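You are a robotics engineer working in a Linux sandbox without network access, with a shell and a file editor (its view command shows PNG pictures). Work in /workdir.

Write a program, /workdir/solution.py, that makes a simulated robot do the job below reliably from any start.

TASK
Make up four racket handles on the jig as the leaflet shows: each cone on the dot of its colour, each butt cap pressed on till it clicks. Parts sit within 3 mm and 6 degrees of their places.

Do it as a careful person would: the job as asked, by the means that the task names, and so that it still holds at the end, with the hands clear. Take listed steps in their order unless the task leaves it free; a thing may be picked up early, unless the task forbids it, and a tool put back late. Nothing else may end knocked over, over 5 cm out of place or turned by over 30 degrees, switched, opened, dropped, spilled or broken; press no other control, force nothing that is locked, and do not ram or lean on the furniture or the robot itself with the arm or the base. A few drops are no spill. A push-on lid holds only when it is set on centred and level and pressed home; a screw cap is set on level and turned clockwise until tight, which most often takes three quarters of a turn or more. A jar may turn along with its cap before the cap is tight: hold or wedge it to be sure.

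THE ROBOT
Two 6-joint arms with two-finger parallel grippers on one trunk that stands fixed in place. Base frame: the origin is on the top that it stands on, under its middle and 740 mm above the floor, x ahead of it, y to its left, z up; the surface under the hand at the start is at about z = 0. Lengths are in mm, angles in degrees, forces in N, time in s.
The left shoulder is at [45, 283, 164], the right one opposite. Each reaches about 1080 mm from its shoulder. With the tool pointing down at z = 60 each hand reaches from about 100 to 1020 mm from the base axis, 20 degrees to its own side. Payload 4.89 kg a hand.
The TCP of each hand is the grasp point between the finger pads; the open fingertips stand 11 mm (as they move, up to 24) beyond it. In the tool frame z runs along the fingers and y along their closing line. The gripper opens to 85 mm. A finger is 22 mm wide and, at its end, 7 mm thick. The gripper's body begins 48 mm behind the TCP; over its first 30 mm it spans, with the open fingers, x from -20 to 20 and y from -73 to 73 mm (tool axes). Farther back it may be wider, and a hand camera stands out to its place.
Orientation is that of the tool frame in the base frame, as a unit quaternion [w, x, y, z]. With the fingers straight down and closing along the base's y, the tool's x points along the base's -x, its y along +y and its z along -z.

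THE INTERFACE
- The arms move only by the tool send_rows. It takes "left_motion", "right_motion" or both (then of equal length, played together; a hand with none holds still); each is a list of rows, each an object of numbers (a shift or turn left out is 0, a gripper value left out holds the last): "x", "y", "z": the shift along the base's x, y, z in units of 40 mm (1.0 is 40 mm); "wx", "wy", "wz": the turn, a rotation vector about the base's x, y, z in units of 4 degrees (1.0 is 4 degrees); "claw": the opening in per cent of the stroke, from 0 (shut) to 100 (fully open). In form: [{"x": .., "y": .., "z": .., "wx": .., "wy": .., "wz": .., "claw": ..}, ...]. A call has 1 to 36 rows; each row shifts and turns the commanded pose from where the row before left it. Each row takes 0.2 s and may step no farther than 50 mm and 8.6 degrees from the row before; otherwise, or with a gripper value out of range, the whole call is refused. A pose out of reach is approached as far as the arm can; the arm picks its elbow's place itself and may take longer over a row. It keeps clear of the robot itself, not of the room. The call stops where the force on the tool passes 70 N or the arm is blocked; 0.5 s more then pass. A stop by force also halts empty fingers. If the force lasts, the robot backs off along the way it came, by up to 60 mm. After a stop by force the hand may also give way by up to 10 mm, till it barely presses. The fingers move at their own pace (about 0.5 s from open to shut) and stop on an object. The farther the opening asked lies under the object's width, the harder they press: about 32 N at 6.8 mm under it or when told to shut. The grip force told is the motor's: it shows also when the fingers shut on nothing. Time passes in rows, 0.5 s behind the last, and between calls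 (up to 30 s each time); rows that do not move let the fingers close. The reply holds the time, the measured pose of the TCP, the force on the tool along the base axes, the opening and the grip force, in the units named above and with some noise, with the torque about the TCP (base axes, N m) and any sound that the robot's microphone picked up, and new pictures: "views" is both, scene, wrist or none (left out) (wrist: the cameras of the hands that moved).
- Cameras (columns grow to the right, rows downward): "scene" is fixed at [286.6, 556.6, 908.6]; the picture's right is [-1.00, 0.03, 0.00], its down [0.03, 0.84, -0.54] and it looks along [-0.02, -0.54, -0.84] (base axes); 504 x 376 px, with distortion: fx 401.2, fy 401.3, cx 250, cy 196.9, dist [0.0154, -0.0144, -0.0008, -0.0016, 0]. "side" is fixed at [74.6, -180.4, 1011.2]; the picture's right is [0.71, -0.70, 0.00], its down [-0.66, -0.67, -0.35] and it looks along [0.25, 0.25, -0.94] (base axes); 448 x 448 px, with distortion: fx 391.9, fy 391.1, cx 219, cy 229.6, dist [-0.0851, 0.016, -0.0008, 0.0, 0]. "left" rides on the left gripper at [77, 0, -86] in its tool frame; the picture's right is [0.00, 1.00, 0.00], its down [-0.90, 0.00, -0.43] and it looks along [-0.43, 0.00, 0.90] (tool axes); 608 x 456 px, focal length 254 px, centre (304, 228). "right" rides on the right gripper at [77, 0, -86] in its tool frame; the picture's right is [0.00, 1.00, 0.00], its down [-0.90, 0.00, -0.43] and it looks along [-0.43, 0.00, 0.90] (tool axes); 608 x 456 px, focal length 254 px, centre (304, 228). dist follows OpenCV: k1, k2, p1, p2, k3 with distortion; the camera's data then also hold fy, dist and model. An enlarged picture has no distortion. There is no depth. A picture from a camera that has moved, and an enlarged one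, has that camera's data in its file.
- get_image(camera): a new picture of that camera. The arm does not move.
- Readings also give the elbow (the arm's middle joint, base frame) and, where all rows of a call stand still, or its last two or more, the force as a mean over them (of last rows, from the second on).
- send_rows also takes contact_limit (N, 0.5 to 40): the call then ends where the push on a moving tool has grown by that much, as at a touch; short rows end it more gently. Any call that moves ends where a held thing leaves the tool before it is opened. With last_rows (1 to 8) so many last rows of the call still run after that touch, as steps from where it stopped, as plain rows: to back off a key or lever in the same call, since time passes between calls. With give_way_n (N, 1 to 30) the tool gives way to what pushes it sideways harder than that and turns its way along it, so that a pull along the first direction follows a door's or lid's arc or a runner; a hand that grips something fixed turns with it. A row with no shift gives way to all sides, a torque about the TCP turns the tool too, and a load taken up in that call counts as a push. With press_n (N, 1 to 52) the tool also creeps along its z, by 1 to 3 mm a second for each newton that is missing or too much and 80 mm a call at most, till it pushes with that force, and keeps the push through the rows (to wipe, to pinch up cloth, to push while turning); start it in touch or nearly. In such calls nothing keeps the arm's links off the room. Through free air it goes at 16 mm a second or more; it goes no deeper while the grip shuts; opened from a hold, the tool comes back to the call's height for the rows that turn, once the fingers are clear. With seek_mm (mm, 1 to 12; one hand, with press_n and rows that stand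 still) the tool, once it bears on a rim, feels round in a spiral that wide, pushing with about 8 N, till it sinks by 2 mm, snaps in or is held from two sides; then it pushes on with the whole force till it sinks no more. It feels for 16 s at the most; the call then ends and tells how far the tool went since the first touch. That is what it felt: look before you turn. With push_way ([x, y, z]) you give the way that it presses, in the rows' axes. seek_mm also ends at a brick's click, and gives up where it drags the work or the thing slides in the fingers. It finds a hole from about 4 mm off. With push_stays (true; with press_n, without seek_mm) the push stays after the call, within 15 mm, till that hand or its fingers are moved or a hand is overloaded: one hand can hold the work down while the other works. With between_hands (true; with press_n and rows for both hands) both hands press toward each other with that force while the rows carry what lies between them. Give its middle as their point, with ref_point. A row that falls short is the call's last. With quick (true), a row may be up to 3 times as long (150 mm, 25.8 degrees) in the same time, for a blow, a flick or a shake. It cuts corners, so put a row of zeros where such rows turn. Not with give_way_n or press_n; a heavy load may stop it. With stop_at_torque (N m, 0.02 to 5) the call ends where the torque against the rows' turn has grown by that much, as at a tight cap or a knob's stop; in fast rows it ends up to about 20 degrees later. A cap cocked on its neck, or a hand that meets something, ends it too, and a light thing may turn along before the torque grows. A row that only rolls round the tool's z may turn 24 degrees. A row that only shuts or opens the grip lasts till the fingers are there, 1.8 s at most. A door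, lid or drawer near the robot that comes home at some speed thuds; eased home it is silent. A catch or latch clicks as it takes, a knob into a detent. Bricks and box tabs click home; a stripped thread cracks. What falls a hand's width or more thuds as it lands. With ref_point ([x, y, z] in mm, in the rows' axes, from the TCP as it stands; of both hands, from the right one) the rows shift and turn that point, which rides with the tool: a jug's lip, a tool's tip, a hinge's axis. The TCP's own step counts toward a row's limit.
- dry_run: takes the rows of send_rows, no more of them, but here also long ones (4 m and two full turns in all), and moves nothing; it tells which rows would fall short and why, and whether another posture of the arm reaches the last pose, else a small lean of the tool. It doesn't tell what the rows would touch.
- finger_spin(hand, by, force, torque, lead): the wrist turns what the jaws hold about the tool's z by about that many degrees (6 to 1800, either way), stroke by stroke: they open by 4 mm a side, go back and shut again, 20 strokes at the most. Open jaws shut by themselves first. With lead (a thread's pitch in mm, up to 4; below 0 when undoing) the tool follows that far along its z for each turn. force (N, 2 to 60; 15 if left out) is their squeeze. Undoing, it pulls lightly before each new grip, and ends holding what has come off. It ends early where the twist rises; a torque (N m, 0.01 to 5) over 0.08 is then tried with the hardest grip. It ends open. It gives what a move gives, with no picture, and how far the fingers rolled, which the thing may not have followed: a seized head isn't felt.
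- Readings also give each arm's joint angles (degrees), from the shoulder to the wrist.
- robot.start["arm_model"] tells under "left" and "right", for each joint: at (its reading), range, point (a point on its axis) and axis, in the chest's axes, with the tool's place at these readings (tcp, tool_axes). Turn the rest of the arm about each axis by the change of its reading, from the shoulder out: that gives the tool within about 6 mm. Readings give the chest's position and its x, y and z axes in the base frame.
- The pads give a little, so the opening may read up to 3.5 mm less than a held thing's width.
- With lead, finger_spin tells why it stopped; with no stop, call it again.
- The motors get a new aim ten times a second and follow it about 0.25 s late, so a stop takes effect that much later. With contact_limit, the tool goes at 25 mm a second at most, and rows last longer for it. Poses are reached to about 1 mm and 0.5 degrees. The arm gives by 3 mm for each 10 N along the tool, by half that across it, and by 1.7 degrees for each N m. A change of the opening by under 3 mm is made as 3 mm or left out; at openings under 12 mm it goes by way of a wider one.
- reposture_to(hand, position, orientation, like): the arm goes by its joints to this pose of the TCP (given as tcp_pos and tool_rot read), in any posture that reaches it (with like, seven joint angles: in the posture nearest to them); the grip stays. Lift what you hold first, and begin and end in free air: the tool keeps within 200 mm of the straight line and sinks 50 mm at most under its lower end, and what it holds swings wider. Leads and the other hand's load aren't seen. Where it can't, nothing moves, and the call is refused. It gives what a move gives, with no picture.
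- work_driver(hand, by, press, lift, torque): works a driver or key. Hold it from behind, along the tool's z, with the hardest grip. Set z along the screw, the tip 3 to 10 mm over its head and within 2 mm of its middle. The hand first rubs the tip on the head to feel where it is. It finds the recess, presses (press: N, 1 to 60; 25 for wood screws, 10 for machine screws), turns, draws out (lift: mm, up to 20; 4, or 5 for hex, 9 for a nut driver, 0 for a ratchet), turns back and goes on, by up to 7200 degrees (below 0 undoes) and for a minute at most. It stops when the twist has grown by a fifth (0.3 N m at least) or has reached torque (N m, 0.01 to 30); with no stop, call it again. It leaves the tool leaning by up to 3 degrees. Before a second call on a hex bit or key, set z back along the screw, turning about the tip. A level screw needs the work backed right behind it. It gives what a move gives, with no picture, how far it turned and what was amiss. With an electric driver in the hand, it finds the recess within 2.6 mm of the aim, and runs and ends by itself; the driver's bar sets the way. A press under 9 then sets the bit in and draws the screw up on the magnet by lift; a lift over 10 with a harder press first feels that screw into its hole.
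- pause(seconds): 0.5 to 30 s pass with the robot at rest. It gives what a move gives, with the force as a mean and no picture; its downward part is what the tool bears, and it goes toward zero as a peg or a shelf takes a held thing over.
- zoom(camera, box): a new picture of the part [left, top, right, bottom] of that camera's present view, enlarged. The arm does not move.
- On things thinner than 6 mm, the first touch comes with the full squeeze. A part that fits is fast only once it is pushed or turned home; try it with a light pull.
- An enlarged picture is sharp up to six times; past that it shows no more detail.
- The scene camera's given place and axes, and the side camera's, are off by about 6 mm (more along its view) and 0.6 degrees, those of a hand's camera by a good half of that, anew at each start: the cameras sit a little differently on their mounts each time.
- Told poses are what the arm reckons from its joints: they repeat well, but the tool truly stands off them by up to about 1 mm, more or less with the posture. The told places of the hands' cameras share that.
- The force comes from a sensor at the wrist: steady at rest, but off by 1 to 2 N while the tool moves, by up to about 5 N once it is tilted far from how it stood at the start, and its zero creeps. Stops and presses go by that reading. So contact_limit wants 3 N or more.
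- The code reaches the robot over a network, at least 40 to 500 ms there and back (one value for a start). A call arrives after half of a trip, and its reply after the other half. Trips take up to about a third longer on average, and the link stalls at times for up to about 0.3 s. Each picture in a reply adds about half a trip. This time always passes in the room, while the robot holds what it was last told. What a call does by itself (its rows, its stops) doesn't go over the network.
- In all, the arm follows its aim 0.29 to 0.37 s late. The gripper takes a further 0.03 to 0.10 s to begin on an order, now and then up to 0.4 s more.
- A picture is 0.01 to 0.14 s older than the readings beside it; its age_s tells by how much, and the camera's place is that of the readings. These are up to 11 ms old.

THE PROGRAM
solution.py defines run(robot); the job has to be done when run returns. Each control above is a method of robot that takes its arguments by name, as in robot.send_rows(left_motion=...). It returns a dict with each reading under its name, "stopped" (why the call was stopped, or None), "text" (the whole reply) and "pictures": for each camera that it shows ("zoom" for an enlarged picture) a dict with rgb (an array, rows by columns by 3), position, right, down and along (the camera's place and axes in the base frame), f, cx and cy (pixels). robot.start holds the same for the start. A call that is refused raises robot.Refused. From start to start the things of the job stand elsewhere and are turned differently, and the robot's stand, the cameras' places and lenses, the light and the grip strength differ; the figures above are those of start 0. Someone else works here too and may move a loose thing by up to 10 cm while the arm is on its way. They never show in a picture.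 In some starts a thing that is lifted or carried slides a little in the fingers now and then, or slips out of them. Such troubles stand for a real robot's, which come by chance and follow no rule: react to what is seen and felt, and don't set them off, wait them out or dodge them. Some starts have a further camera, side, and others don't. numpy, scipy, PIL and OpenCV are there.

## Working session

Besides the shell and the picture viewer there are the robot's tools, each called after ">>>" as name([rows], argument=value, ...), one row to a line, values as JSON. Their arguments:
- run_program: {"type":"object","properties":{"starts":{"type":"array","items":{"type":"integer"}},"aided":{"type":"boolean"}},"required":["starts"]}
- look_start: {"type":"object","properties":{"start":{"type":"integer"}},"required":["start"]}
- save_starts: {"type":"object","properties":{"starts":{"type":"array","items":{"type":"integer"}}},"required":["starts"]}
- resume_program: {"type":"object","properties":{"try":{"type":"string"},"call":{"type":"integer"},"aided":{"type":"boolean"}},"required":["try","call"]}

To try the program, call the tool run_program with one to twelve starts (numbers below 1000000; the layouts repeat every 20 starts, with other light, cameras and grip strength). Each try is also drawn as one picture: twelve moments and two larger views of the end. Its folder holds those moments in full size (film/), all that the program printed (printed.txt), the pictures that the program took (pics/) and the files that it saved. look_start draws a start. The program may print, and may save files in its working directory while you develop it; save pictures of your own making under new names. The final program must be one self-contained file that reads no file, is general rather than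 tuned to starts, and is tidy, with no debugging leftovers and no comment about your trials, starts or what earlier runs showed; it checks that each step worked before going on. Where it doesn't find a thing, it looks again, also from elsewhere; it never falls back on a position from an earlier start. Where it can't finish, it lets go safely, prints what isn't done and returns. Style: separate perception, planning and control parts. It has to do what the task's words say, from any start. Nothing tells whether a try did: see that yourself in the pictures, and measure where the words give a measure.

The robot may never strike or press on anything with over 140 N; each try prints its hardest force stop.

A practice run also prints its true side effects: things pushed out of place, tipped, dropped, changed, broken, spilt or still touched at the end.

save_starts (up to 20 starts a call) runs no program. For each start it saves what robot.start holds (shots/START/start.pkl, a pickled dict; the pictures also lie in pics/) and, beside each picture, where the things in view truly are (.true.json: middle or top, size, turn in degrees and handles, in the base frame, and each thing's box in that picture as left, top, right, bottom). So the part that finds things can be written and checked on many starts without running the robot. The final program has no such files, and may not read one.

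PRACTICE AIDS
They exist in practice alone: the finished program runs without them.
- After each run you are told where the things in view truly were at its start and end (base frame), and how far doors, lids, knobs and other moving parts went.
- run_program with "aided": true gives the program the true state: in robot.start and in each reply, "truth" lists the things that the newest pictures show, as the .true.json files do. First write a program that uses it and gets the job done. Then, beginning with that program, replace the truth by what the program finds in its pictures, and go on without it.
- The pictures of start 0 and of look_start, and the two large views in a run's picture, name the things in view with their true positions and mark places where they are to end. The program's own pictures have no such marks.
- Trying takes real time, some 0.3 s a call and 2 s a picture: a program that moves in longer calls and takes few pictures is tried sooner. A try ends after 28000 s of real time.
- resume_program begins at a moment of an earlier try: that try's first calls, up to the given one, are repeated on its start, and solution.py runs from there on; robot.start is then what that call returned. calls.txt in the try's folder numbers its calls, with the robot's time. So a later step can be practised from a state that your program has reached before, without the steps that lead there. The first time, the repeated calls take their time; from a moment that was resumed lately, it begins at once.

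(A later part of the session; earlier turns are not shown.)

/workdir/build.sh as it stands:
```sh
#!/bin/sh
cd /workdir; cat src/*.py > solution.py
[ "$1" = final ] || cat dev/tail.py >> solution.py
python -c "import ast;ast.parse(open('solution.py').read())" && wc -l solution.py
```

```bash
cd /workdir && cat src/c_planning.py; cat v/mc_cone2.txt; cat dev/mc.py
```

```text
# ======================================================================================
# Planning: grasps, ways in and out of the work, and routes between them
# ======================================================================================

STANDOFF = 90.0        # the empty hand looks at a part from this far back
HOVER = 8.0            # a part is lined up this far over where it goes on
WORK_GAP = 3.0         # the room that the hand needs at the work
LEAST_GAP = 1.5        # ... what it makes do with where there is no other way
TRAVEL_GAP = 22.0      # ... and the room that it keeps on its way
HEADROOM, SHELF_DEPTH = 645.0, 260.0   # the shelf over the back of the bench
LENS = np.array([77, 0, -86])          # a hand camera's place in the tool frame
DETOURS = 120          # places by way of which a route may go
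STEEPEST = 58          # degrees that the tool may lean
POSTURE_SCALE = np.array([500, 400, 400, 250, 250, 90])   # mm of travel for each radian

# Where a part is gripped across its axis: (height of the pads' middle, width there, cost).
GRIP_PLACES = {CONE: ((41.2, 25.4, 0), (30, 25.4, 4), (11, 18.4, 7)),
               HANDLE: ((132, 24, 0), (105, 24, 4), (75, 24, 4), (40, 24, 5)),
               CAP: ((7.5, 29.2, 0),)}
GRIP_DEPTH = {CONE: 8, HANDLE: 16, CAP: 2.5}   # how far the fingertips may go beyond that place


class Arm:
    """Kinematics of one arm with its elbow up.

    A posture is (bearing, rise of the upper arm, bend of the elbow, pitch, sway, roll) in radians.
    """

    def __init__(self, model, chest):
        base, shoulder, _, elbow, wrist, hub, flange = np.array(model["point"]) + chest
        across, last = np.array(model["axis"])[[1, 6]]
        centre = flange + (hub - flange) @ last * last
        self.shoulder = np.array([base[0], base[1], shoulder[2]])
        self.offset = (centre - base) @ across
        self.upper, self.fore = (length(np.cross(link, across))
                                 for link in (elbow - shoulder, wrist - elbow))
        self.wrist, self.hand = length(centre - hub), length(model["tcp"] + chest - centre)
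        self.column = rod(self.shoulder * (1, 1, 0), self.shoulder, 68)

    @staticmethod
    def plane(bearing):
        cos, sin = np.cos(bearing), np.sin(bearing)
        return np.stack([cos, sin, 0 * cos], -1), np.stack([-sin, cos, 0 * cos], -1)

    def posture(self, poses):
        """The postures for tool poses, and which of them the arm can take with some to spare."""
        x, z = poses[..., :3, 0], poses[..., :3, 2]
        centre = poses[..., :3, 3] - self.hand * z - self.shoulder
        radius = np.maximum(length(centre[..., :2]), abs(self.offset))
        bearing = np.arctan2(centre[..., 1], centre[..., 0]) - np.arcsin(self.offset / radius)
        ahead, across = self.plane(bearing)
        link = np.cross(z, across)
        link /= length(link)[..., None] + 1e-9
        wrist = centre - self.wrist * link
        out, up = np.sum(wrist * ahead, -1), wrist[..., 2]
        bend = np.arccos(np.clip((out ** 2 + up ** 2 - self.upper ** 2 - self.fore ** 2)
                                 / (2 * self.upper * self.fore), -1, 1))
        rise = np.arctan2(up, out) + np.arctan2(self.fore * np.sin(bend),
                                                self.upper + self.fore * np.cos(bend))
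        pitch = np.arctan2(link[..., 2], np.sum(link * ahead, -1))
        sway = np.arcsin(np.clip(np.sum(z * across, -1), -1, 1))
        roll = np.arctan2(np.sum(x * np.cross(link, z), -1), -np.sum(x * link, -1))
        fine = ((radius > abs(self.offset) + 25) & (bend > np.radians(22)) & (bend < np.radians(156))
                & (np.abs(roll) < np.radians(166)))
        return np.stack([bearing, rise, bend, pitch, sway, roll], -1), fine

    def chain(self, postures):
        """The tool poses of postures, and the arm's links as (start, end, radius)."""
        bearing, rise, bend, pitch, sway, roll = np.moveaxis(postures, -1, 0)
        ahead, across = self.plane(bearing)

        def raised(angle):
            return np.cos(angle)[..., None] * ahead + np.sin(angle)[..., None] * (0, 0, 1)

        inward = np.sign(self.offset) * across
        shoulder = self.shoulder + 0 * ahead
        elbow = shoulder + self.upper * raised(rise)
        wrist = elbow + self.fore * raised(rise - bend)
        link = raised(pitch)
        hub = wrist + self.offset * across
        centre = hub + self.wrist * link
        z = np.cos(sway)[..., None] * raised(pitch - np.pi / 2) + np.sin(sway)[..., None] * across
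        x = np.sin(roll)[..., None] * np.cross(link, z) - np.cos(roll)[..., None] * link
        poses = np.zeros(bearing.shape + (4, 4))
        poses[..., :3, :] = np.stack([x, np.cross(z, x), z, centre + self.hand * z], -1)
        poses[..., 3, 3] = 1
        return poses, [(shoulder, shoulder + 138 * inward, 72),
                       (shoulder + 138 * inward, elbow + 138 * inward, 84),
                       (elbow + 138 * inward, elbow + 7 * inward, 72),
                       (elbow + 7 * inward, wrist + 7 * inward, 56),
                       (wrist - 10 * inward, hub, 50),
                       (hub - 15 * link, centre, 50),
                       (centre - 15 * z, centre + (self.hand - 112) * z, 46)]

    def body(self, pose, thickest=np.inf):
        """The arm as things, with its tool at a pose."""
        links = self.chain(self.posture(pose)[0])[1]
        return [self.column] + [rod(start, end, min(radius, thickest)) for start, end, radius in links]


def link_distance(points, start, end, radius):
    """How far each set of points is from the capsule that goes with it."""
    points, axis = points - start[:, None], (end - start)[:, None]
    share = np.clip(np.sum(points * axis, -1) / np.sum(axis * axis, -1), 0, 1)
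    return length(points - share[..., None] * axis) - radius


@lru_cache(maxsize=None)
def skin(shape):
    return np.vstack([piece.skin(6 if piece in shape.body else 14) for piece in shape.pieces])


@dataclass(eq=False)
class Grasp:
    held: np.ndarray     # the part's pose in the tool frame
    width: float         # of the part between the pads
    opening: int         # of the fingers as they come and go
    cost: float


def holds(shape):
    """Yields the ways to have a part between pads that are at the origin and close along y.

    Each is (the part's pose, its width there, cost).
    """
    for (height, width, cost), pitch in product(GRIP_PLACES[shape], range(-180, 180, 15)):
        seen_end_on = shape is not CAP and -60 <= pitch <= -30
        yield turn(y=pitch) @ shift(z=-height), width, cost + 3 * seen_end_on
    if shape is not HANDLE:
        for roll in (-90, 90):
            yield turn(x=roll) @ shift(z=-shape.top / 2), shape.top, 6


@lru_cache(maxsize=None)
def grasps(shape):
    """The holds of a part, with the pads more or less deep and the fingers more or less open."""
    deepest = GRIP_DEPTH[shape]
    pads = [(0, deepest, 0), (0, min(deepest, 4) - 1, 0.8)]
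    pads += [(side * 5, depth, cost) for side in (-1, 1)
             for depth, cost in ((min(deepest, 6), 0.5), (1, 1.2))]
    found = []
    for (pose, width, hold_cost), (aside, depth, cost) in product(holds(shape), pads):
        held = shift(aside, 0, fingertip(width) - depth) @ DOWN @ pose
        points = carry(held, skin(shape))
        if min(piece.distance(points).min() for piece in gripper(round(width)).extras) > WORK_GAP:
            found += [Grasp(held, width, round(width + spare), hold_cost + cost + spare_cost)
                      for spare, spare_cost in ((15, 0), (10, 1.5))]
    return found


def lean_cost(tools, steepest=STEEPEST):
    degrees = lean(-tools[..., :3, 2])
    return np.where(degrees > steepest, np.inf, 0.8 * (degrees / 15) ** 1.5)


@dataclass(eq=False)
class Target:
    """The poses that a part may have at the work, and the way of the full hand from there:

    straight up by `rise`, then along the tool's z by `back`.
    """
    poses: np.ndarray
    rise: float = 0.0
    back: float = 0.0
    steepest: float = STEEPEST


@dataclass(eq=False)
class Access:
    """A way to the work: the part's pose there, the tool's pose, and what it costs."""
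    part: np.ndarray
    tool: np.ndarray
    posture: np.ndarray
    cost: float


@dataclass(eq=False)
class Plan:
    side: str
    part: Thing
    grasp: Grasp
    pick: Access
    cost: float


class Planner:
    def __init__(self, bench, arms, tool_pose):
        self.bench, self.arms, self.tool_pose = bench, arms, tool_pose
        self.parks = {side: shift(127, 188 * sign, 680) @ DOWN for side, sign in SIDES.items()}
        self.parked = {side: arms[side].body(pose) + [Thing(gripper(85), pose)]
                       for side, pose in self.parks.items()}

    def present(self, side):
        return self.arms[side].posture(self.tool_pose(side))[0]

    def stations(self):
        """The stations in the order of the work: a handle near a shoulder is in that arm's way."""
        def clearance(station):
            top = self.bench.seat(CAP, station).centre
            return min(length(top - arm.shoulder) for arm in self.arms.values())
        return sorted(range(len(STATIONS)), key=clearance, reverse=True)

    def gaps(self, side, postures, opening, load=None, slack=0.0):
        """For each posture the room between the arm and each obstacle; the other arm is parked.

        The arm's links, though not its hand, are taken as thinner by the `slack`.
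        """
        arm = self.arms[side]
        tools, links = arm.chain(postures)
        carried = skin(gripper(opening))
        if load is not None:
            carried = np.vstack([carried, carry(load.pose, skin(load.shape)[::2])])
        hand = carry(tools, carried)
        balls, radii = [], []
        for start, end, radius in links:
            for share in np.linspace(0, 1, int(length(end - start).max() / 35) + 2):
                balls.append(start + share * (end - start))
                radii.append(radius - slack)
        points = np.concatenate([hand, np.stack(balls, 1)], 1)
        radii = np.concatenate([np.zeros(len(carried)), radii])
        x, y, z = np.moveaxis(points, -1, 0)
        (_, right), (wall, left) = self.bench.low, self.bench.high
        room = (z, wall - x, left - y, y - right, np.maximum(wall - SHELF_DEPTH - x, HEADROOM - z))
        columns = [(gap - radii).min(1) for gap in room] + [arm.column.distance(hand).min(1)]
        columns += [link_distance(hand, *links[i]).min(1) for i in (1, 3)]
        low = points.min(0) - radii[:, None] - TRAVEL_GAP
        high = points.max(0) + radii[:, None] + TRAVEL_GAP
        others = [thing for name in SIDES if name != side for thing in self.parked[name]]
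        for thing in self.bench.things() + others:
            for piece in thing.shape.pieces:
                corners = carry(thing.pose, piece.corners)
                near = ((high > corners.min(0)) & (low < corners.max(0))).all(1)
                local = (points[:, near] - thing.pose[:3, 3]) @ thing.pose[:3, :3]
                columns.append((piece.distance(local) - radii[near]).min(1, initial=TRAVEL_GAP))
        return np.minimum(np.stack(columns, 1), TRAVEL_GAP)

    def accesses(self, side, target, held, opening):
        """The ways to have the tool at a target; the empty hand comes or goes along the tool's z."""
        tools = target.poses @ inverse(held)
        costs = lean_cost(tools, target.steepest)
        parts, tools, costs = (array[np.isfinite(costs)] for array in (target.poses, tools, costs))
        steps = [(up, 0) for up in np.linspace(0, target.rise, 5)] + [(target.rise, target.back)]
        steps += [(0, STANDOFF * share) for share in (0.15, 0.35, 0.65, 1)]
        tracks = np.stack([shift(z=up) @ tools @ shift(z=-off) for up, off in steps], 1)
        postures, fine = self.arms[side].posture(tracks)
        found = []
        for i in np.flatnonzero(fine.all(1)):
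            gaps = self.gaps(side, postures[i], opening).min(0)
            if gaps.min() >= LEAST_GAP:
                bends = np.degrees(postures[i, :, 2])
                strain = max(45 - bends.min(), 0) / 15 + max(bends.max() - 148, 0) / 8
                crowding = np.sum(3 * ramp(gaps, 16, 0) ** 2 + 8 * ramp(gaps, WORK_GAP, LEAST_GAP))
                found.append(Access(parts[i], tools[i], postures[i, 0], costs[i] + strain + crowding))
        return found

    def blindness(self, tool, part):
        """What it costs that other things hide a part from the camera of a tool at a pose."""
        marks = carry(part.pose, np.vstack([ring(part.shape.width / 3, z, 4) for z in (0, part.shape.top)]))
        sights = np.linspace(carry(tool, LENS), marks, 40)[:-3]
        others = [thing for thing in self.bench.things() if thing is not part]
        return 12 * np.any([thing.distance(sights) < 1 for thing in others], axis=(0, 1)).mean() ** 2

    @staticmethod
    def travel_cost(start, end):
        return length((end - start) * POSTURE_SCALE) / 700

    def by_effort(self, side, accesses):
        """Accesses in the order of their cost with the way there."""
        here = self.present(side)
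        return sorted(accesses, key=lambda access: access.cost + self.travel_cost(here, access.posture))

    def lift(self, part):
        """How far a part has to rise to be free of pegs, pins and the parts beside it."""
        lowest = carry(part.pose, part.shape.corners)[:, 2].min()
        on_jig = self.bench.ground(part.centre) == JIG_TOP
        return max((PIN_TOP + 25 if on_jig else 68 if part.shape is HANDLE else 85) - lowest, 30)

    def plans(self, parts, target, sides, dearest=np.inf):
        """Yields the ways, cheapest first, to take one of the parts so that it can go to a target.

        `sides` gives the hands that may do it, each with what it costs to use it; no grasp
        may cost more than `dearest`.
        """
        waiting = []
        for part, grasp in product(parts, grasps(parts[0].shape)):
            to_tool = inverse(grasp.held)
            least = (lean_cost(part.variants() @ to_tool).min()
                     + lean_cost(target.poses @ to_tool, target.steepest).min())
            if np.isfinite(least) and grasp.cost <= dearest:
                waiting += [(least + grasp.cost + cost, side, part, grasp) for side, cost in sides.items()]
        ready, places = [], {}
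        for least, side, part, grasp in sorted(waiting, key=lambda entry: entry[0]):
            while ready and ready[0].cost < least + 3.5:
                yield ready.pop(0)
            picks = self.accesses(side, Target(part.variants(), self.lift(part)), grasp.held, grasp.opening)
            if picks and (side, grasp) not in places:
                places[side, grasp] = self.accesses(side, target, grasp.held, grasp.opening)
            for pick in picks if places.get((side, grasp)) else []:
                onward = min(place.cost + self.travel_cost(pick.posture, place.posture) / 2
                             for place in places[side, grasp])
                there = (self.travel_cost(self.present(side), pick.posture)
                         + self.blindness(pick.tool @ shift(z=-STANDOFF), part))
                ready.append(Plan(side, part, grasp, pick,
                                  sides[side] + grasp.cost + there + pick.cost + onward))
            ready.sort(key=lambda plan: plan.cost)
        yield from ready

    @staticmethod
    def seating(seat):
        """The target for a part that goes on the jig; from its end the camera sees where it goes."""
        rise = MOUTH[seat.shape] - SEAT[seat.shape] + HOVER
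        if seat.shape is CAP:
            return Target(seat.variants(), rise, back=55, steepest=36)
        return Target(seat.variants(), rise, back=20)

    def rest_spots(self, shape):
        """A few even places for a part, with room for a leaning hand and within both arms' reach."""
        bench = self.bench
        spots = grid((150, -360), (bench.high[0] - 150, 360), 15).reshape(-1, 3)
        spots[:, 2] = bench.ground(spots)
        reach = np.min([length((spots - arm.shoulder)[:, :2]) for arm in self.arms.values()], axis=0)
        costs = length(spots - bench.jig.pose[:3, 3]) / 3 + 3 * np.maximum(340 - reach, 0)
        for height, weight in ((40, 20), (200, 4)):
            room = np.min([thing.distance(spots + (0, 0, height)) for thing in bench.things()], axis=0)
            costs += weight * np.maximum(height - room, 0)
        for radius in np.linspace(20, 25 + shape.top / 2, 4):
            rim = spots[:, None] + ring(radius, 2, 24)
            bumpy = np.min([thing.distance(rim) for thing in bench.things()], axis=0) < 1.5
            costs += 1000 * (bumpy | (bench.ground(rim) != spots[:, 2:])).any(1)
        for _ in range(3):
            spot = spots[costs.argmin()]
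            yield spot
            costs[length(spots - spot) < 100] = np.inf

    @staticmethod
    def rest_poses(shape, spot, tilt):
        return np.array([shift(*spot) @ pose for pose in attitudes(shape, tilt)[::3]])

    @staticmethod
    def resting(part, poses):
        return Target(np.concatenate([replace(part, pose=pose).variants() for pose in poses]), 60)

    def rests(self, part):
        """Yields the targets at which a part can be put down."""
        for tilt, spot in product(REST_TILTS[part.shape], self.rest_spots(part.shape)):
            yield self.resting(part, self.rest_poses(part.shape, spot, tilt))

    def stopovers(self, part, target):
        """Yields rests from which a part gets to a target, directly or by way of the rests before."""
        def onward_cost(pose, goal):
            plans = self.plans([replace(part, pose=pose)], goal, dict.fromkeys(SIDES, 0), dearest=1.2)
            return next((plan.cost for plan in plans), np.inf)

        goals = {None: target}
        for tilt, spot in product(REST_TILTS[part.shape], self.rest_spots(part.shape)):
            poses = self.rest_poses(part.shape, spot, tilt)
            for goal in [goal for other, goal in goals.items() if other != tilt]:
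                costs = np.array([onward_cost(pose, goal) for pose in poses])
                if np.isfinite(costs.min()):
                    rest = self.resting(part, poses[costs < costs.min() + 2.5])
                    goals.setdefault(tilt, rest)
                    yield rest
                    break
        if len(goals) > 1:
            yield from self.rests(part)

    def viewpoints(self, side, point, distance):
        """The ways to have the open hand point at something from a distance."""
        target = Target(np.array([shift(*point) @ turn(z=angle) for angle in range(0, 360, 30)]))
        return [access for pitch in (0, -20, 20)
                for access in self.accesses(side, target, shift(z=distance) @ DOWN @ turn(y=pitch), 85)]

    def inspections(self, side, part):
        """The ways to look at a part from close by, the best first."""
        places = self.viewpoints(side, part.centre, 190)
        return self.by_effort(side, [replace(place, cost=place.cost + 3 * self.blindness(place.tool, part))
                                     for place in places])

    def presses(self, side, cap):
        """The ways to have the shut fingers' lowest edge just over the middle of a cap."""
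        found = []
        for pitch in (0, -15, 15, -30, 30):
            edge = shift(-11 * np.sign(pitch), 0, fingertip(0)) @ DOWN @ turn(y=pitch)
            found += self.accesses(side, Target(cap.variants()), edge @ shift(z=-CAP.top - HOVER), 0)
        return found

    @staticmethod
    def between(start, end, step):
        count = int(length((end - start) * POSTURE_SCALE) / step) + 2
        return np.linspace(start, end, count)

    def route(self, side, goal, opening, load=None):
        """The legs, each a run of tool poses, that take a hand to a goal clear of everything."""
        arm = self.arms[side]
        ends = np.array([self.present(side), arm.posture(goal)[0]])
        tools = arm.chain(ends)[0]
        random = np.random.default_rng(0)
        detours = arm.chain(ends[0] + random.random((DETOURS, 1)) * (ends[1] - ends[0]))[0]
        detours[:, :2, 3] += random.uniform(-150, 150, (DETOURS, 2))
        detours[:, 2, 3] = random.uniform(tools[:, 2, 3].min() - 20, tools[:, 2, 3].max() + 170, DETOURS)
        above = [shift(z=up) @ pose for pose in tools for up in (30, 70, 120, 180)]
        postures, fine = arm.posture(np.concatenate([above, detours]))
        for slack in (0, TRAVEL_GAP - WORK_GAP):
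            path = self.shortest_path(np.vstack([ends, postures[fine]]),
                                      partial(self.gaps, side, opening=opening, load=load, slack=slack))
            if path is not None:
                return [arm.chain(self.between(start, end, 4))[0] for start, end in zip(path, path[1:])]
        return None

    def shortest_path(self, nodes, gaps_of):
        """Postures that lead from the first node to the second and nowhere get closer to a thing."""
        gaps = gaps_of(nodes)
        free = (gaps >= np.minimum(gaps[0], gaps[1]) - 1).all(1)
        nodes, gaps = nodes[free], gaps[free]
        costs = length((nodes[:, None] - nodes) * POSTURE_SCALE) + 40
        clear = set()
        for _ in range(400):
            before = dijkstra(costs, indices=0, return_predecessors=True)[1]
            if before[1] < 0:
                break
            path = [1]
            while path[0] != 0:
                path.insert(0, before[path[0]])
            legs = list(zip(path, path[1:]))
            for a, b in (leg for leg in legs if leg not in clear):
                passing = gaps_of(self.between(nodes[a], nodes[b], 12))
                if (passing < np.minimum(gaps[a], gaps[b]) - 2).any():
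                    costs[a, b] = costs[b, a] = 0
                    break
                clear.add((a, b))
            else:
                return nodes[path]
        return None
0 layout 17 [ 346.92 -122.39   18.43] 80 ['seat c12 g0.5'] 2s
1 layout 9 [ 376.16 -243.28   18.43] 80 ['seat c14 g1.2'] 4s
2 layout 16 [ 434.56 -209.45   18.43] 80 ['seat c14 g1.2'] 6s
3 layout 16 [416.13  27.79  10.43] 80 ['seat c11 g0.5'] 1s
4 layout 14 [ 205.91 -255.99   18.43] 80 ['seat c30 g8.2'] 12s
5 layout 13 [ 353.53 -312.74   10.43] 80 ['seat c11 g0.5'] 1s
6 layout 9 [ 412.06 -236.85   10.43] 80 ['seat c18 g1.2'] 4s
7 layout 18 [ 355.32 -298.74   18.43] 80 ['seat c18 g5.2'] 8s
8 layout 14 [ 303.14 -196.18   18.43] 80 ['seat c17 g1.2'] 3s
9 layout 9 [219.44 -84.7   10.43] 80 ['seat c11 g0.5'] 1s
10 layout 15 [ 410.12 -162.1    10.43] 80 ['seat c18 g2.7'] 10s
11 layout 2 [429.82 -41.9   10.43] 80 ['rest80/288 c5 g0.8', 'seat c10 g0.5'] 54s
12 layout 12 [ 308.91 -111.65   10.43] 80 ['seat c11 g0.5'] 0s
13 layout 18 [ 279.31 -263.46   18.43] 80 ['seat c14 g1.2'] 3s
14 layout 2 [300.16  -1.28  10.43] 80 ['seat c11 g0.5'] 1s
15 layout 18 [ 309.74 -297.55   18.43] 80 ['seat c20 g6.7'] 9s
16 layout 11 [ 234.82 -225.58   18.43] 80 ['rest80/288 c8 g1.2', 'seat c11 g0.5'] 55s
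17 layout 15 [ 423.64 -188.48   10.43] 80 ['rest80/240 c4 g0.5', 'seat c11 g0.5'] 57s
18 layout 17 [349.9  -87.62  18.43] 80 ['seat c12 g0.5'] 2s
19 layout 12 [306.19 -74.47  10.43] 80 ['seat c11 g0.5'] 1s
20 layout 17 [322.62 -29.69  18.43] 80 ['rest80/288 c14 g7.2', 'seat c11 g0.5'] 115s
21 layout 5 [ 260.79 -155.22   18.43] 80 ['rest80/144 c9 g1.2', 'seat c12 g0.5'] 59s
22 layout 15 [ 395.08 -319.95   18.43] 80 ['seat c14 g1.2'] 3s
23 layout 0 [ 283.41 -268.28   18.43] 80 ['seat c11 g0.5'] 1s
24 layout 8 [ 312.73 -169.43   18.43] 80 ['rest80/288 c6 g1.2', 'seat c11 g0.5'] 55s
25 layout 10 [ 526.51 -244.45   18.43] 80 ['seat c13 g1.2'] 1s
26 layout 17 [ 386.41 -102.08   18.43] 80 ['rest80/288 c14 g5.2', 'seat c11 g0.5'] 84s
27 layout 0 [ 292.98 -202.57   18.43] 80 ['seat c11 g0.5'] 1s
28 layout 13 [ 392.67 -306.33   10.43] 80 ['seat c13 g1.2'] 2s
29 layout 18 [ 220.71 -352.63   18.43] 80 ['seat c20 g2.7'] 9s
30 layout 2 [417.72 -81.2   18.43] 80 ['seat c15 g1.2'] 3s
31 layout 11 [425.23 -64.2   10.43] 80 ['seat c11 g0.5'] 1s
32 layout 17 [257.31 -83.73  18.43] 80 ['seat c13 g1.2'] 2s
33 layout 17 [274.96 -78.03  18.43] 80 ['seat c37 g6.7'] 10s
34 layout 1 [270.32 -30.16  10.43] 80 ['seat c11 g0.5'] 1s
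35 layout 1 [ 419.74 -224.24   10.43] 80 ['seat c13 g0.5'] 1s
36 layout 8 [ 352.4  -132.09   18.43] 80 ['seat c18 g2.7'] 11s
37 layout 3 [ 294.18 -139.18   18.43] 80 ['rest80/264 c14 g8.2', 'seat c11 g0.5'] 106s
38 layout 4 [ 361.24 -154.63   18.43] 80 ['seat c19 g5.2'] 4s
39 layout 19 [ 280.69 -232.67   18.43] 80 ['seat c11 g1.2'] 1s
40 layout 11 [ 234.61 -330.93   10.43] 80 ['seat c11 g0.5'] 1s
41 layout 13 [ 361.77 -295.27   10.43] 80 ['seat c13 g1.2'] 1s
42 layout 1 [ 307.75 -207.97   18.43] 80 ['seat c12 g1.2'] 1s
43 layout 10 [ 402.22 -192.47   18.43] 80 ['seat c15 g1.2'] 2s
44 layout 13 [337.02 -79.67  10.43] 80 ['seat c11 g1.2'] 1s
45 layout 18 [ 203.62 -253.43   18.43] 80 ['rest80/288 c4 g0.5', 'seat c11 g0.5'] 17s
46 layout 10 [ 486.9  -189.48   18.43] 80 ['seat c21 g6.7'] 7s
47 layout 1 [ 194.44 -316.55   10.43] 80 ['seat c11 g0.5'] 1s
48 layout 2 [ 375.42 -154.93   18.43] 80 ['seat c13 g1.2'] 2s
49 layout 0 [ 289.14 -137.75   18.43] 80 ['seat c17 g5.2'] 3s
50 layout 15 [ 393.22 -171.97   10.43] 80 ['seat c11 g0.5'] 1s
51 layout 8 [346.19  -3.21  10.43] 80 ['seat c11 g0.5'] 1s
52 layout 19 [ 226.06 -253.39   18.43] 80 ['FAIL'] 319s
53 layout 15 [ 395.68 -411.17   18.43] 80 ['seat c12 g1.2'] 2s
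54 layout 5 [ 352.67 -113.14   18.43] 80 ['rest80/288 c35 g8.2', 'seat c13 g1.2'] 146s
55 layout 19 [ 302.13 -319.89   18.43] 80 ['seat c11 g1.2'] 2s
56 layout 7 [ 358.49 -188.23   18.43] 80 ['seat c17 g1.2'] 5s
57 layout 1 [ 160.83 -228.66   18.43] 80 ['seat c14 g1.2'] 2s
58 layout 10 [ 430.56 -191.84   18.43] 80 ['rest80/288 c16 g7.2', 'seat c11 g0.5'] 105s
59 layout 15 [ 483.56 -319.91   18.43] 80 ['seat c12 g1.2'] 2s
"""mc.py kind first count: displaced parts; is there a plan?"""
from p7 import *
kind={'cone':CONE,'cap':CAP,'handle':HANDLE}[sys.argv[1]]
LAY=[s for s in range(20) if s!=6]
def first(pl,part,tg):
    fails=0
    for p in pl.plans([part],tg,{s:0 for s in SIDES}):
        return p
def case(seed):
    rng=np.random.default_rng(seed)
    while True:
        s=LAY[rng.integers(len(LAY))]
        b=bench(s)
        if sum(p.shape is kind for p in b.loose)==4: break
    poses={}; pl=Planner(b,arms,lambda s:poses[s]); poses.update(pl.parks)
    st=pl.stations(); n=rng.integers(4)
    for shape in PARTS:
        for k in st[:n if shape is kind else 4]:
            lab=b.seat(shape,k).label
            b.loose.remove(next(p for p in b.loose if p.label==lab)); b.seated.add((shape,k))
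        if shape is kind: break
    seat=b.seat(kind,st[n]); part=next(p for p in b.loose if p.label==seat.label)
    b.loose.remove(part); c=part.centre
    for _ in range(2000):
        a=rng.uniform(0,2*np.pi); r=rng.uniform(30,100)
        tilt={CONE:80,HANDLE:90,CAP:rng.choice([0,0,180,90])}[kind]
        at=attitudes(kind,tilt); pose=shift(c[0]+r*np.cos(a),c[1]+r*np.sin(a))@at[rng.integers(len(at))]
        pose=shift(z=b.ground(carry(pose,kind.middle))[0])@pose
        pts=carry(pose,np.vstack([kind.corners,kind.corners*.5+kind.middle*.5]+([skin(kind)] if kind is HANDLE else [])))+(0,0,.3 + (kind is HANDLE))
        if min(t.distance(pts).min() for t in b.things())>0: break
    part.pose=pose; b.loose.append(part)
    return s,b,pl,part,seat
def solve(b,pl,part,seat):
    out=[]
    for _ in range(4):
        p=first(pl,part,pl.seating(seat))
        if p: return out+[f'seat c{p.cost:.0f} g{p.grasp.cost}']
        for tg in pl.stopovers(part,pl.seating(seat)):
            p=first(pl,part,tg); tilt=f'{lean(tg.poses[0][:3,2]):.0f}/{len(tg.poses)}'
            if p: break
        else: return out+['FAIL']
        b.loose.remove(part)
        a=pl.accesses(p.side,tg,p.grasp.held,p.grasp.opening); a.sort(key=lambda a:a.cost+pl.travel_cost(p.pick.posture,a.posture))
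        part.pose=a[0].part; b.loose.append(part); out.append(f'rest{tilt} c{p.cost:.0f} g{p.grasp.cost}')
    return out+['FAIL-loop']
if __name__=='__main__':
    seeds=range(int(sys.argv[2]),int(sys.argv[2])+int(sys.argv[3])) if len(sys.argv)==4 else [int(a) for a in sys.argv[4:]]
    for seed in seeds:
        t0=time.time(); s,b,pl,part,seat=case(seed); c=part.centre; t=part.tilt
        print(seed,'layout',s,c,round(t),solve(b,pl,part,seat),f'{time.time()-t0:.0f}s'); sys.stdout.flush()
```

```bash
cd /workdir && ./build.sh && cp -r src dev/src_024 && cat src/b_perception.py | head -330
```

```text
2025 solution.py


# ======================================================================================
# Perception: finding the shapes in the pictures of the hand cameras
# ======================================================================================

MOVED = 115.0                        # how far round its old place a thing is looked for
BRUSH = np.ones((7, 7), np.uint8)    # the finest detail that a map of the bench keeps


def ramp(value, zero, one):
    return np.clip((value - zero) / (one - zero), 0, 1)


# How much a pixel is of a tone, from a = log(red / green), b = log(green / blue) and the
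# brightness, all three relative to the bench top.
TONES = {
    "top": lambda a, b, light: ramp(np.hypot(a, b / 2), 0.09, 0.05),
    "red": lambda a, b, light: ramp(a - b, 0.25, 0.55) * ramp(a, 0.15, 0.35),
    "green": lambda a, b, light: (0.35 * ramp(a, 0, -0.15) * ramp(b, 0.2, 0.5)
                                  + 0.65 * ramp(np.minimum(-a, b + 0.3), 0.2, 0.45)),
    "blue": lambda a, b, light: (0.3 * ramp(-a - b, 0, 0.25) * ramp(a, 0.1, 0)
                                 + 0.7 * ramp(np.minimum(0.1 - a, -b), 0.3, 0.48)),
    "yellow": lambda a, b, light: ramp(b - 1.5 * a, 0.15, 0.4) * ramp(a, -0.3, -0.15),
    "wood": lambda a, b, light: (ramp(a, 0.025, 0.085) * ramp(a, 0.22, 0.15)
                                 * ramp(b, 0, 0.06) * ramp(b, 0.5, 0.35)),
    "brown": lambda a, b, light: ramp(a, 0.08, 0.17) * ramp(a, 0.5, 0.35) * ramp(b, 0, 0.1),
    "grey": lambda a, b, light: ramp(np.hypot(a + 0.11, b + 0.24), 0.22, 0.1),
    "dark": lambda a, b, light: ((0.6 * ramp(light, 0.75, 0.45) + 0.4 * ramp(light, 0.4, 0.1))
                                 * ramp((a + b) * (light + 0.03), 0.125, 0.04)
                                 * ramp(np.hypot(a, b + 0.15), 0.65, 0.45)),
    "vivid": lambda a, b, light: ramp(np.hypot(a, b), 0.45, 0.6),
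}


def sample(image, pixels):
    """Values of a picture at (column, row) places; zero outside it."""
    places = np.resize(np.clip(pixels - 0.5, -9, 9999), (pixels.size // 512 + 1, 256, 2))
    values = cv2.remap(image, places.astype(np.float32), None, cv2.INTER_LINEAR)
    values = values.reshape(-1, *image.shape[2:])[:pixels.size // 2]
    return values.reshape(pixels.shape[:-1] + image.shape[2:])


class Camera:
    """What has been learnt of a hand camera: its colour balance and the error of its mount."""

    def __init__(self):
        self.balance = None
        self.mount = np.eye(4)
        self.calibrated = False


class View:
    """A picture with its geometry. The masks are things that hide what lies behind them."""

    def __init__(self, picture, camera, masks=(), whole=None):
        self.camera, self.masks = camera, list(masks)
        self.f, self.principal = picture["f"], np.array([picture["cx"], picture["cy"]])
        self.told = shift(*picture["position"])
        axes = np.array([picture["right"], picture["down"], picture["along"]])
        self.told[:3, :3] = Rotation.from_matrix(axes.T).as_matrix()
        rgb = cv2.GaussianBlur(picture["rgb"].astype(np.float32), (0, 0), 0.8)
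        self.size = np.array(rgb.shape[1::-1])
        if camera.balance is None:
            camera.balance = self.bench_colour(rgb)
        rgb /= camera.balance
        rgb /= self.exposure(rgb, whole)
        self.light = rgb.mean(2)
        logs = np.log(rgb + 0.03)
        self.a, self.b = logs[..., 0] - logs[..., 1], logs[..., 1] - logs[..., 2]
        self.contrast = np.dstack([self.light, np.diff(rgb, axis=2) * np.float32([5, 2])])
        self.tones = {}

    def bench_colour(self, rgb):
        """The commonest colour of the top in front of the robot."""
        pixels = self.project(grid((100, -450), (420, 450), 8).reshape(-1, 3))
        colours = sample(rgb, pixels)
        colours = colours[colours.min(1) > 0]
        hues = np.diff(np.log(colours), axis=1)
        usual = np.median(hues, axis=0)
        for _ in range(5):
            alike = np.abs(hues - usual).max(1) < 0.06
            usual = hues[alike].mean(0)
        return np.median(colours[alike], axis=0).astype(np.float32)

    def exposure(self, rgb, whole):
        """The brightness of the bench top; an enlargement takes it from its whole picture."""
        light = rgb.mean(2)
        if whole is None:
            hues = np.diff(np.log(rgb + 0.03), axis=2)
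            return np.percentile(light[np.abs(hues).max(2) < 0.06], 70)
        pixels = grid((4, 4), self.size - 4, 8)[..., :2]
        same = (pixels - self.principal) * whole.f / self.f + whole.principal
        return np.median(sample(light, pixels) / (sample(whole.light, same) + 1e-3))

    @property
    def eye(self):
        return self.told @ self.camera.mount

    def tone(self, name):
        if name not in self.tones:
            self.tones[name] = TONES[name](self.a, self.b, self.light).astype(np.float32)
        return self.tones[name]

    def pixels(self, points):
        """Where points of the camera's own frame show."""
        return points[..., :2] / np.maximum(points[..., 2:], 1) * self.f + self.principal

    def project(self, points):
        eye = self.eye
        return self.pixels((points - eye[:3, 3]) @ eye[:3, :3])

    def scale(self, point):
        """Pixels to the mm at a point."""
        return self.f / max((point - self.eye[:3, 3]) @ self.eye[:3, 2], 1)

    def open_area(self, others=(), behind=None):
        """One where no mask and none of the other things shows (in front of `behind`, if given)."""
        area = np.ones(self.size[::-1], np.uint8)
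        eye = self.eye
        masks = [mask for mask in self.masks if behind is None or self.screens(mask, behind)]
        for thing in masks + list(others):
            for piece in thing.shape.pieces:
                if behind is not None and thing in others and not self.hides(thing, piece, behind):
                    continue
                corners = carry(inverse(eye) @ thing.pose, piece.corners)
                corners = corners[corners[:, 2] > 10]
                if len(corners) > 2:
                    hull = cv2.convexHull(np.round(self.pixels(corners) - 0.5).astype(np.int32))
                    cv2.fillConvexPoly(area, hull, 0)
        border = 1 + 2 * int(np.ceil(self.f / 300))
        return cv2.erode(area, np.ones((border, border), np.uint8)).astype(np.float32)

    def screens(self, mask, thing):
        """Whether a mask lies at the lines of sight to a thing."""
        corners = carry(thing.pose, np.vstack([piece.skin(40) for piece in thing.shape.body]))
        return mask.distance(np.linspace(self.eye[:3, 3], corners, 30)).min() < 12

    @staticmethod
    def hides(thing, piece, other):
        """Whether a piece reaches high enough to hide some of another thing from above."""
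        return carry(thing.pose, piece.corners)[:, 2].max() > other.centre[2] + 2


def grid(low, high, step):
    """Points on the plane z = 0, rows along y and columns along x."""
    x, y = np.meshgrid(np.arange(low[0], high[0], step), np.arange(low[1], high[1], step))
    return np.stack([x, y, np.zeros_like(x)], -1).astype(float)


def trace(corners, pixels, count):
    """Points round the convex hull of projected corners, their outward normals, and the hull."""
    order = cv2.convexHull(pixels.astype(np.float32), returnPoints=False)[:, 0]
    corners, pixels = corners[order], pixels[order]
    sides = np.roll(pixels, -1, 0) - pixels
    spans = length(sides) + 1e-9
    normals = sides[:, ::-1] * (1, -1) / spans[:, None]
    normals *= np.sign(np.sum(normals * (pixels - pixels.mean(0))))
    ends = np.cumsum(spans)
    along = (np.arange(count) + 0.5) * ends[-1] / count
    side = np.searchsorted(ends, along)
    share = 1 - (ends[side] - along) / spans[side]
    points = corners[side] + share[:, None] * (np.roll(corners, -1, 0) - corners)[side]
    return points, normals[side], (normals, np.sum(normals * pixels, 1))


def outline(view, shape, placed, count):
    """Edge points of a shape placed in the camera's frame, and normals that lead out of its tone."""
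    def pixels(points):
        return view.pixels(carry(placed, points))

    weights = np.array([piece.half.sum() for piece in shape.body])
    traces = [trace(piece.corners, pixels(piece.corners), int(count * weight / weights.sum()))
              for piece, weight in zip(shape.body, weights)]
    edges = []
    for points, normals, hull in traces:
        outer = np.ones(len(points), bool)
        for _, _, other in traces:
            if other is not hull:
                outer &= (pixels(points) @ other[0].T - other[1]).max(1) > -0.1
        edges.append((points[outer], normals[outer]))
    if placed[:3, 2] @ placed[:3, 3] < -0.3 * length(placed[:3, 3]):
        for spot in shape.spots:
            points, normals, _ = trace(spot, pixels(spot), count // 2)
            edges.append((points, -normals))
    return np.vstack([e[0] for e in edges]), np.vstack([e[1] for e in edges])


def edge_depth(scale):
    """How many pixels to either side of an edge the picture is read."""
    return np.clip(0.7 * scale, 2, 6)


def distinctness(shape, within, without):
    """How surely the step between two samples of a picture is that of a shape's outline."""
    step = length(within - without) / ((within + without)[..., 0] / 2 + 0.05)
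    return ramp(step, 0.45 * shape.contrast, shape.contrast)


def find_edges(view, thing, pixels, normals, reach, scale):
    """For each point the offset along its normal of the edge where a thing ends, and its worth.

    `reach` is how many pixels off the edge is expected.
    """
    step = max(0.5, reach / 6)
    pad = int(np.ceil(edge_depth(scale) / step))
    half = int(np.ceil(2.5 * reach / step)) + pad + 2
    offsets = np.arange(-half, half + 1) * step
    lines = pixels[:, None] + offsets[:, None] * normals[:, None]
    tones = [sample(view.tone(thing.tone), lines - sheen * scale * normals[:, None])
             for sheen in thing.shape.sheens]
    contrast = sample(view.contrast, lines)
    gate = ramp(np.max(tones, 0)[:, :-2 * pad] - tones[0][:, 2 * pad:], 0, 0.5)
    gate *= distinctness(thing.shape, contrast[:, :-2 * pad], contrast[:, 2 * pad:])
    slope = np.sum(np.gradient(contrast, axis=1) ** 2, -1)
    offsets, slope = offsets[pad:-pad], slope[:, pad:-pad]
    best = (gate * np.sqrt(slope) * np.exp(-0.5 * (offsets / reach) ** 2)).argmax(1)
    weights = slope * np.exp(-0.5 * ((offsets - offsets[best, None]) / max(step, 1.2)) ** 2) + 1e-12
    return weights @ offsets / weights.sum(1), gate[np.arange(len(best)), best]


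def adjust(sightings, thing, spread, reach):
    """The parameters that lay a thing's outline on the edges of some pictures.

    A sighting is (view, open area, function from the parameters to the thing's pose in the
    camera's frame). The parameters are expected near zero, within their `spread`.
    """
    spread = np.append(spread, 0.35)   # the last one takes up the blur's swelling of the outline
    values = np.zeros(len(spread))
    for reach_now in np.geomspace(reach, 0.3, 12):
        normal, pull = np.diag(spread ** -2.0), -values * spread ** -2.0
        for view, area, place in sightings:
            placed = place(values)
            scale = view.f / max(carry(placed, thing.shape.middle)[0, 2], 1)
            points, normals = outline(view, thing.shape, placed, 110)
            pixels = view.pixels(carry(placed, points))
            width = max(reach_now * scale, 1.2)
            offsets, worth = find_edges(view, thing, pixels, normals, width, scale)
            slopes = np.ones((len(points), len(values)))
            for i, nudge in enumerate(np.eye(len(values))[:-1] * 0.01):
                moved = view.pixels(carry(place(values + nudge), points))
                slopes[:, i] = np.sum((moved - pixels) * normals, 1) / 0.01
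            errors = offsets - values[-1]
            weights = worth * sample(area, pixels) / (1 + (1.2 * errors / width) ** 2) ** 2
            weights *= 12 / len(points) / max(0.35, 0.06 * scale, width / 12) ** 2
            normal += slopes.T @ (weights[:, None] * slopes)
            pull += slopes.T @ (weights * errors)
        values += np.linalg.solve(normal, pull)
    return values[:-1]


def support(view, area, thing):
    """How well a picture bears a thing out, from 0 to 1, and the share of it that is in sight."""
    placed = inverse(view.eye) @ thing.pose
    points, normals = outline(view, thing.shape, placed, 110)
    pixels = view.pixels(carry(placed, points))
    scale = view.scale(thing.centre)
    across, slack = edge_depth(scale) * normals, max(1.3, 0.45 * scale)
    offsets, worth = find_edges(view, thing, pixels, normals, 1.5 * slack, scale)
    shown = sample(area, pixels) > 0.5
    distinct = shown * distinctness(thing.shape, sample(view.contrast, pixels - across),
                                    sample(view.contrast, pixels + across))
    toned = shown * sample(view.tone(thing.tone), pixels - across)
    borne_out = np.sum(shown & (worth > 0.3) & (np.abs(offsets) < slack))
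    against_its_like = distinct[(worth <= 0.3) & (toned > 0.15)].sum()
    share = borne_out / max(shown.sum() - 0.8 * against_its_like, 25)
    return share * ramp(np.percentile(toned, 90), 0.3, 0.5), shown.mean()


def fit(view, area, thing, spread, reach, axes=np.eye(4), pivot=None):
    """The thing at the pose near its own that suits a picture best, with that pose's score.

    `spread` tells how far it may shift (mm) along and turn (degrees) about the given axes.
    """
    frame = axes.copy()
    frame[:3, 3] = thing.centre if pivot is None else pivot
    to_camera, own = inverse(view.eye) @ frame, inverse(frame) @ thing.pose

    def moved(values):
        return shift(*values[:3]) @ turn(*values[3:6]) @ own

    values = adjust([(view, area, lambda v: to_camera @ moved(v))], thing, np.maximum(spread, 0.01), reach)
    fitted = replace(thing, pose=frame @ moved(values))
    fitted.score = support(view, area, fitted)[0]
    return fitted


def attitudes(shape, tilt):
    """The ways in which a shape can rest at a tilt, each on z = 0 with its middle over the origin."""
    if tilt % 180:
        angles = range(0, 360, 45 if tilt < 45 else 10)
    else:
        angles = range(0, shape.symmetry, 15 if shape in PARTS else 3)
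    tilted = turn(y=tilt) @ shift(*-shape.middle)
    lowest = min(carry(tilted, piece.corners)[:, 2].min() for piece in shape.pieces)
    return [shift(z=-lowest) @ turn(z=angle) @ tilted for angle in angles]


def guesses(view, area, sought, tilt, places, band):
    """Rough poses, best first, at which the tone fills the outline and stops outside it."""
    shape, tone = sought.shape, view.tone(sought.tone)
    poses = attitudes(shape, tilt)
    centres = places + carry(poses[0], shape.middle)[0]
    pixels = view.project(centres)
    blur = max(int(0.7 * shape.width * view.scale(centres.mean(0))), 1)
    likely = sample(cv2.blur(ramp(tone, 0.3, 0.5) * area, (blur, blur)), pixels) > 0.15
    places = places[likely]
    tiles = np.floor(places[:, :2] / max(90, 2 * shape.width)) @ (1, 1000)
    found = []
    for tile in np.unique(tiles):
        group = places[tiles == tile]
        middle = group.mean(0)
        scores = []
        for pose in poses:
            points, normals = outline(view, shape, inverse(view.eye) @ shift(*middle) @ pose, 36)
            pixels = view.project(carry(pose, points) + group[:, None])
            across = normals * max(band * view.scale(middle), 1.5)
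            drop = sample(tone, pixels - across) - sample(tone, pixels + across)
            scores.append((drop * sample(area, pixels)).mean(1))
        found += [replace(sought, pose=shift(*place) @ poses[best], score=score) for place, best, score
                  in zip(group, np.argmax(scores, 0), np.max(scores, 0)) if score > 0.15]
    return sorted(found, key=lambda thing: -thing.score)


def flat(places):
    """The ground for things that stand on the bare top."""
    return 0.0


def label_mismatch(view, area, cap):
```

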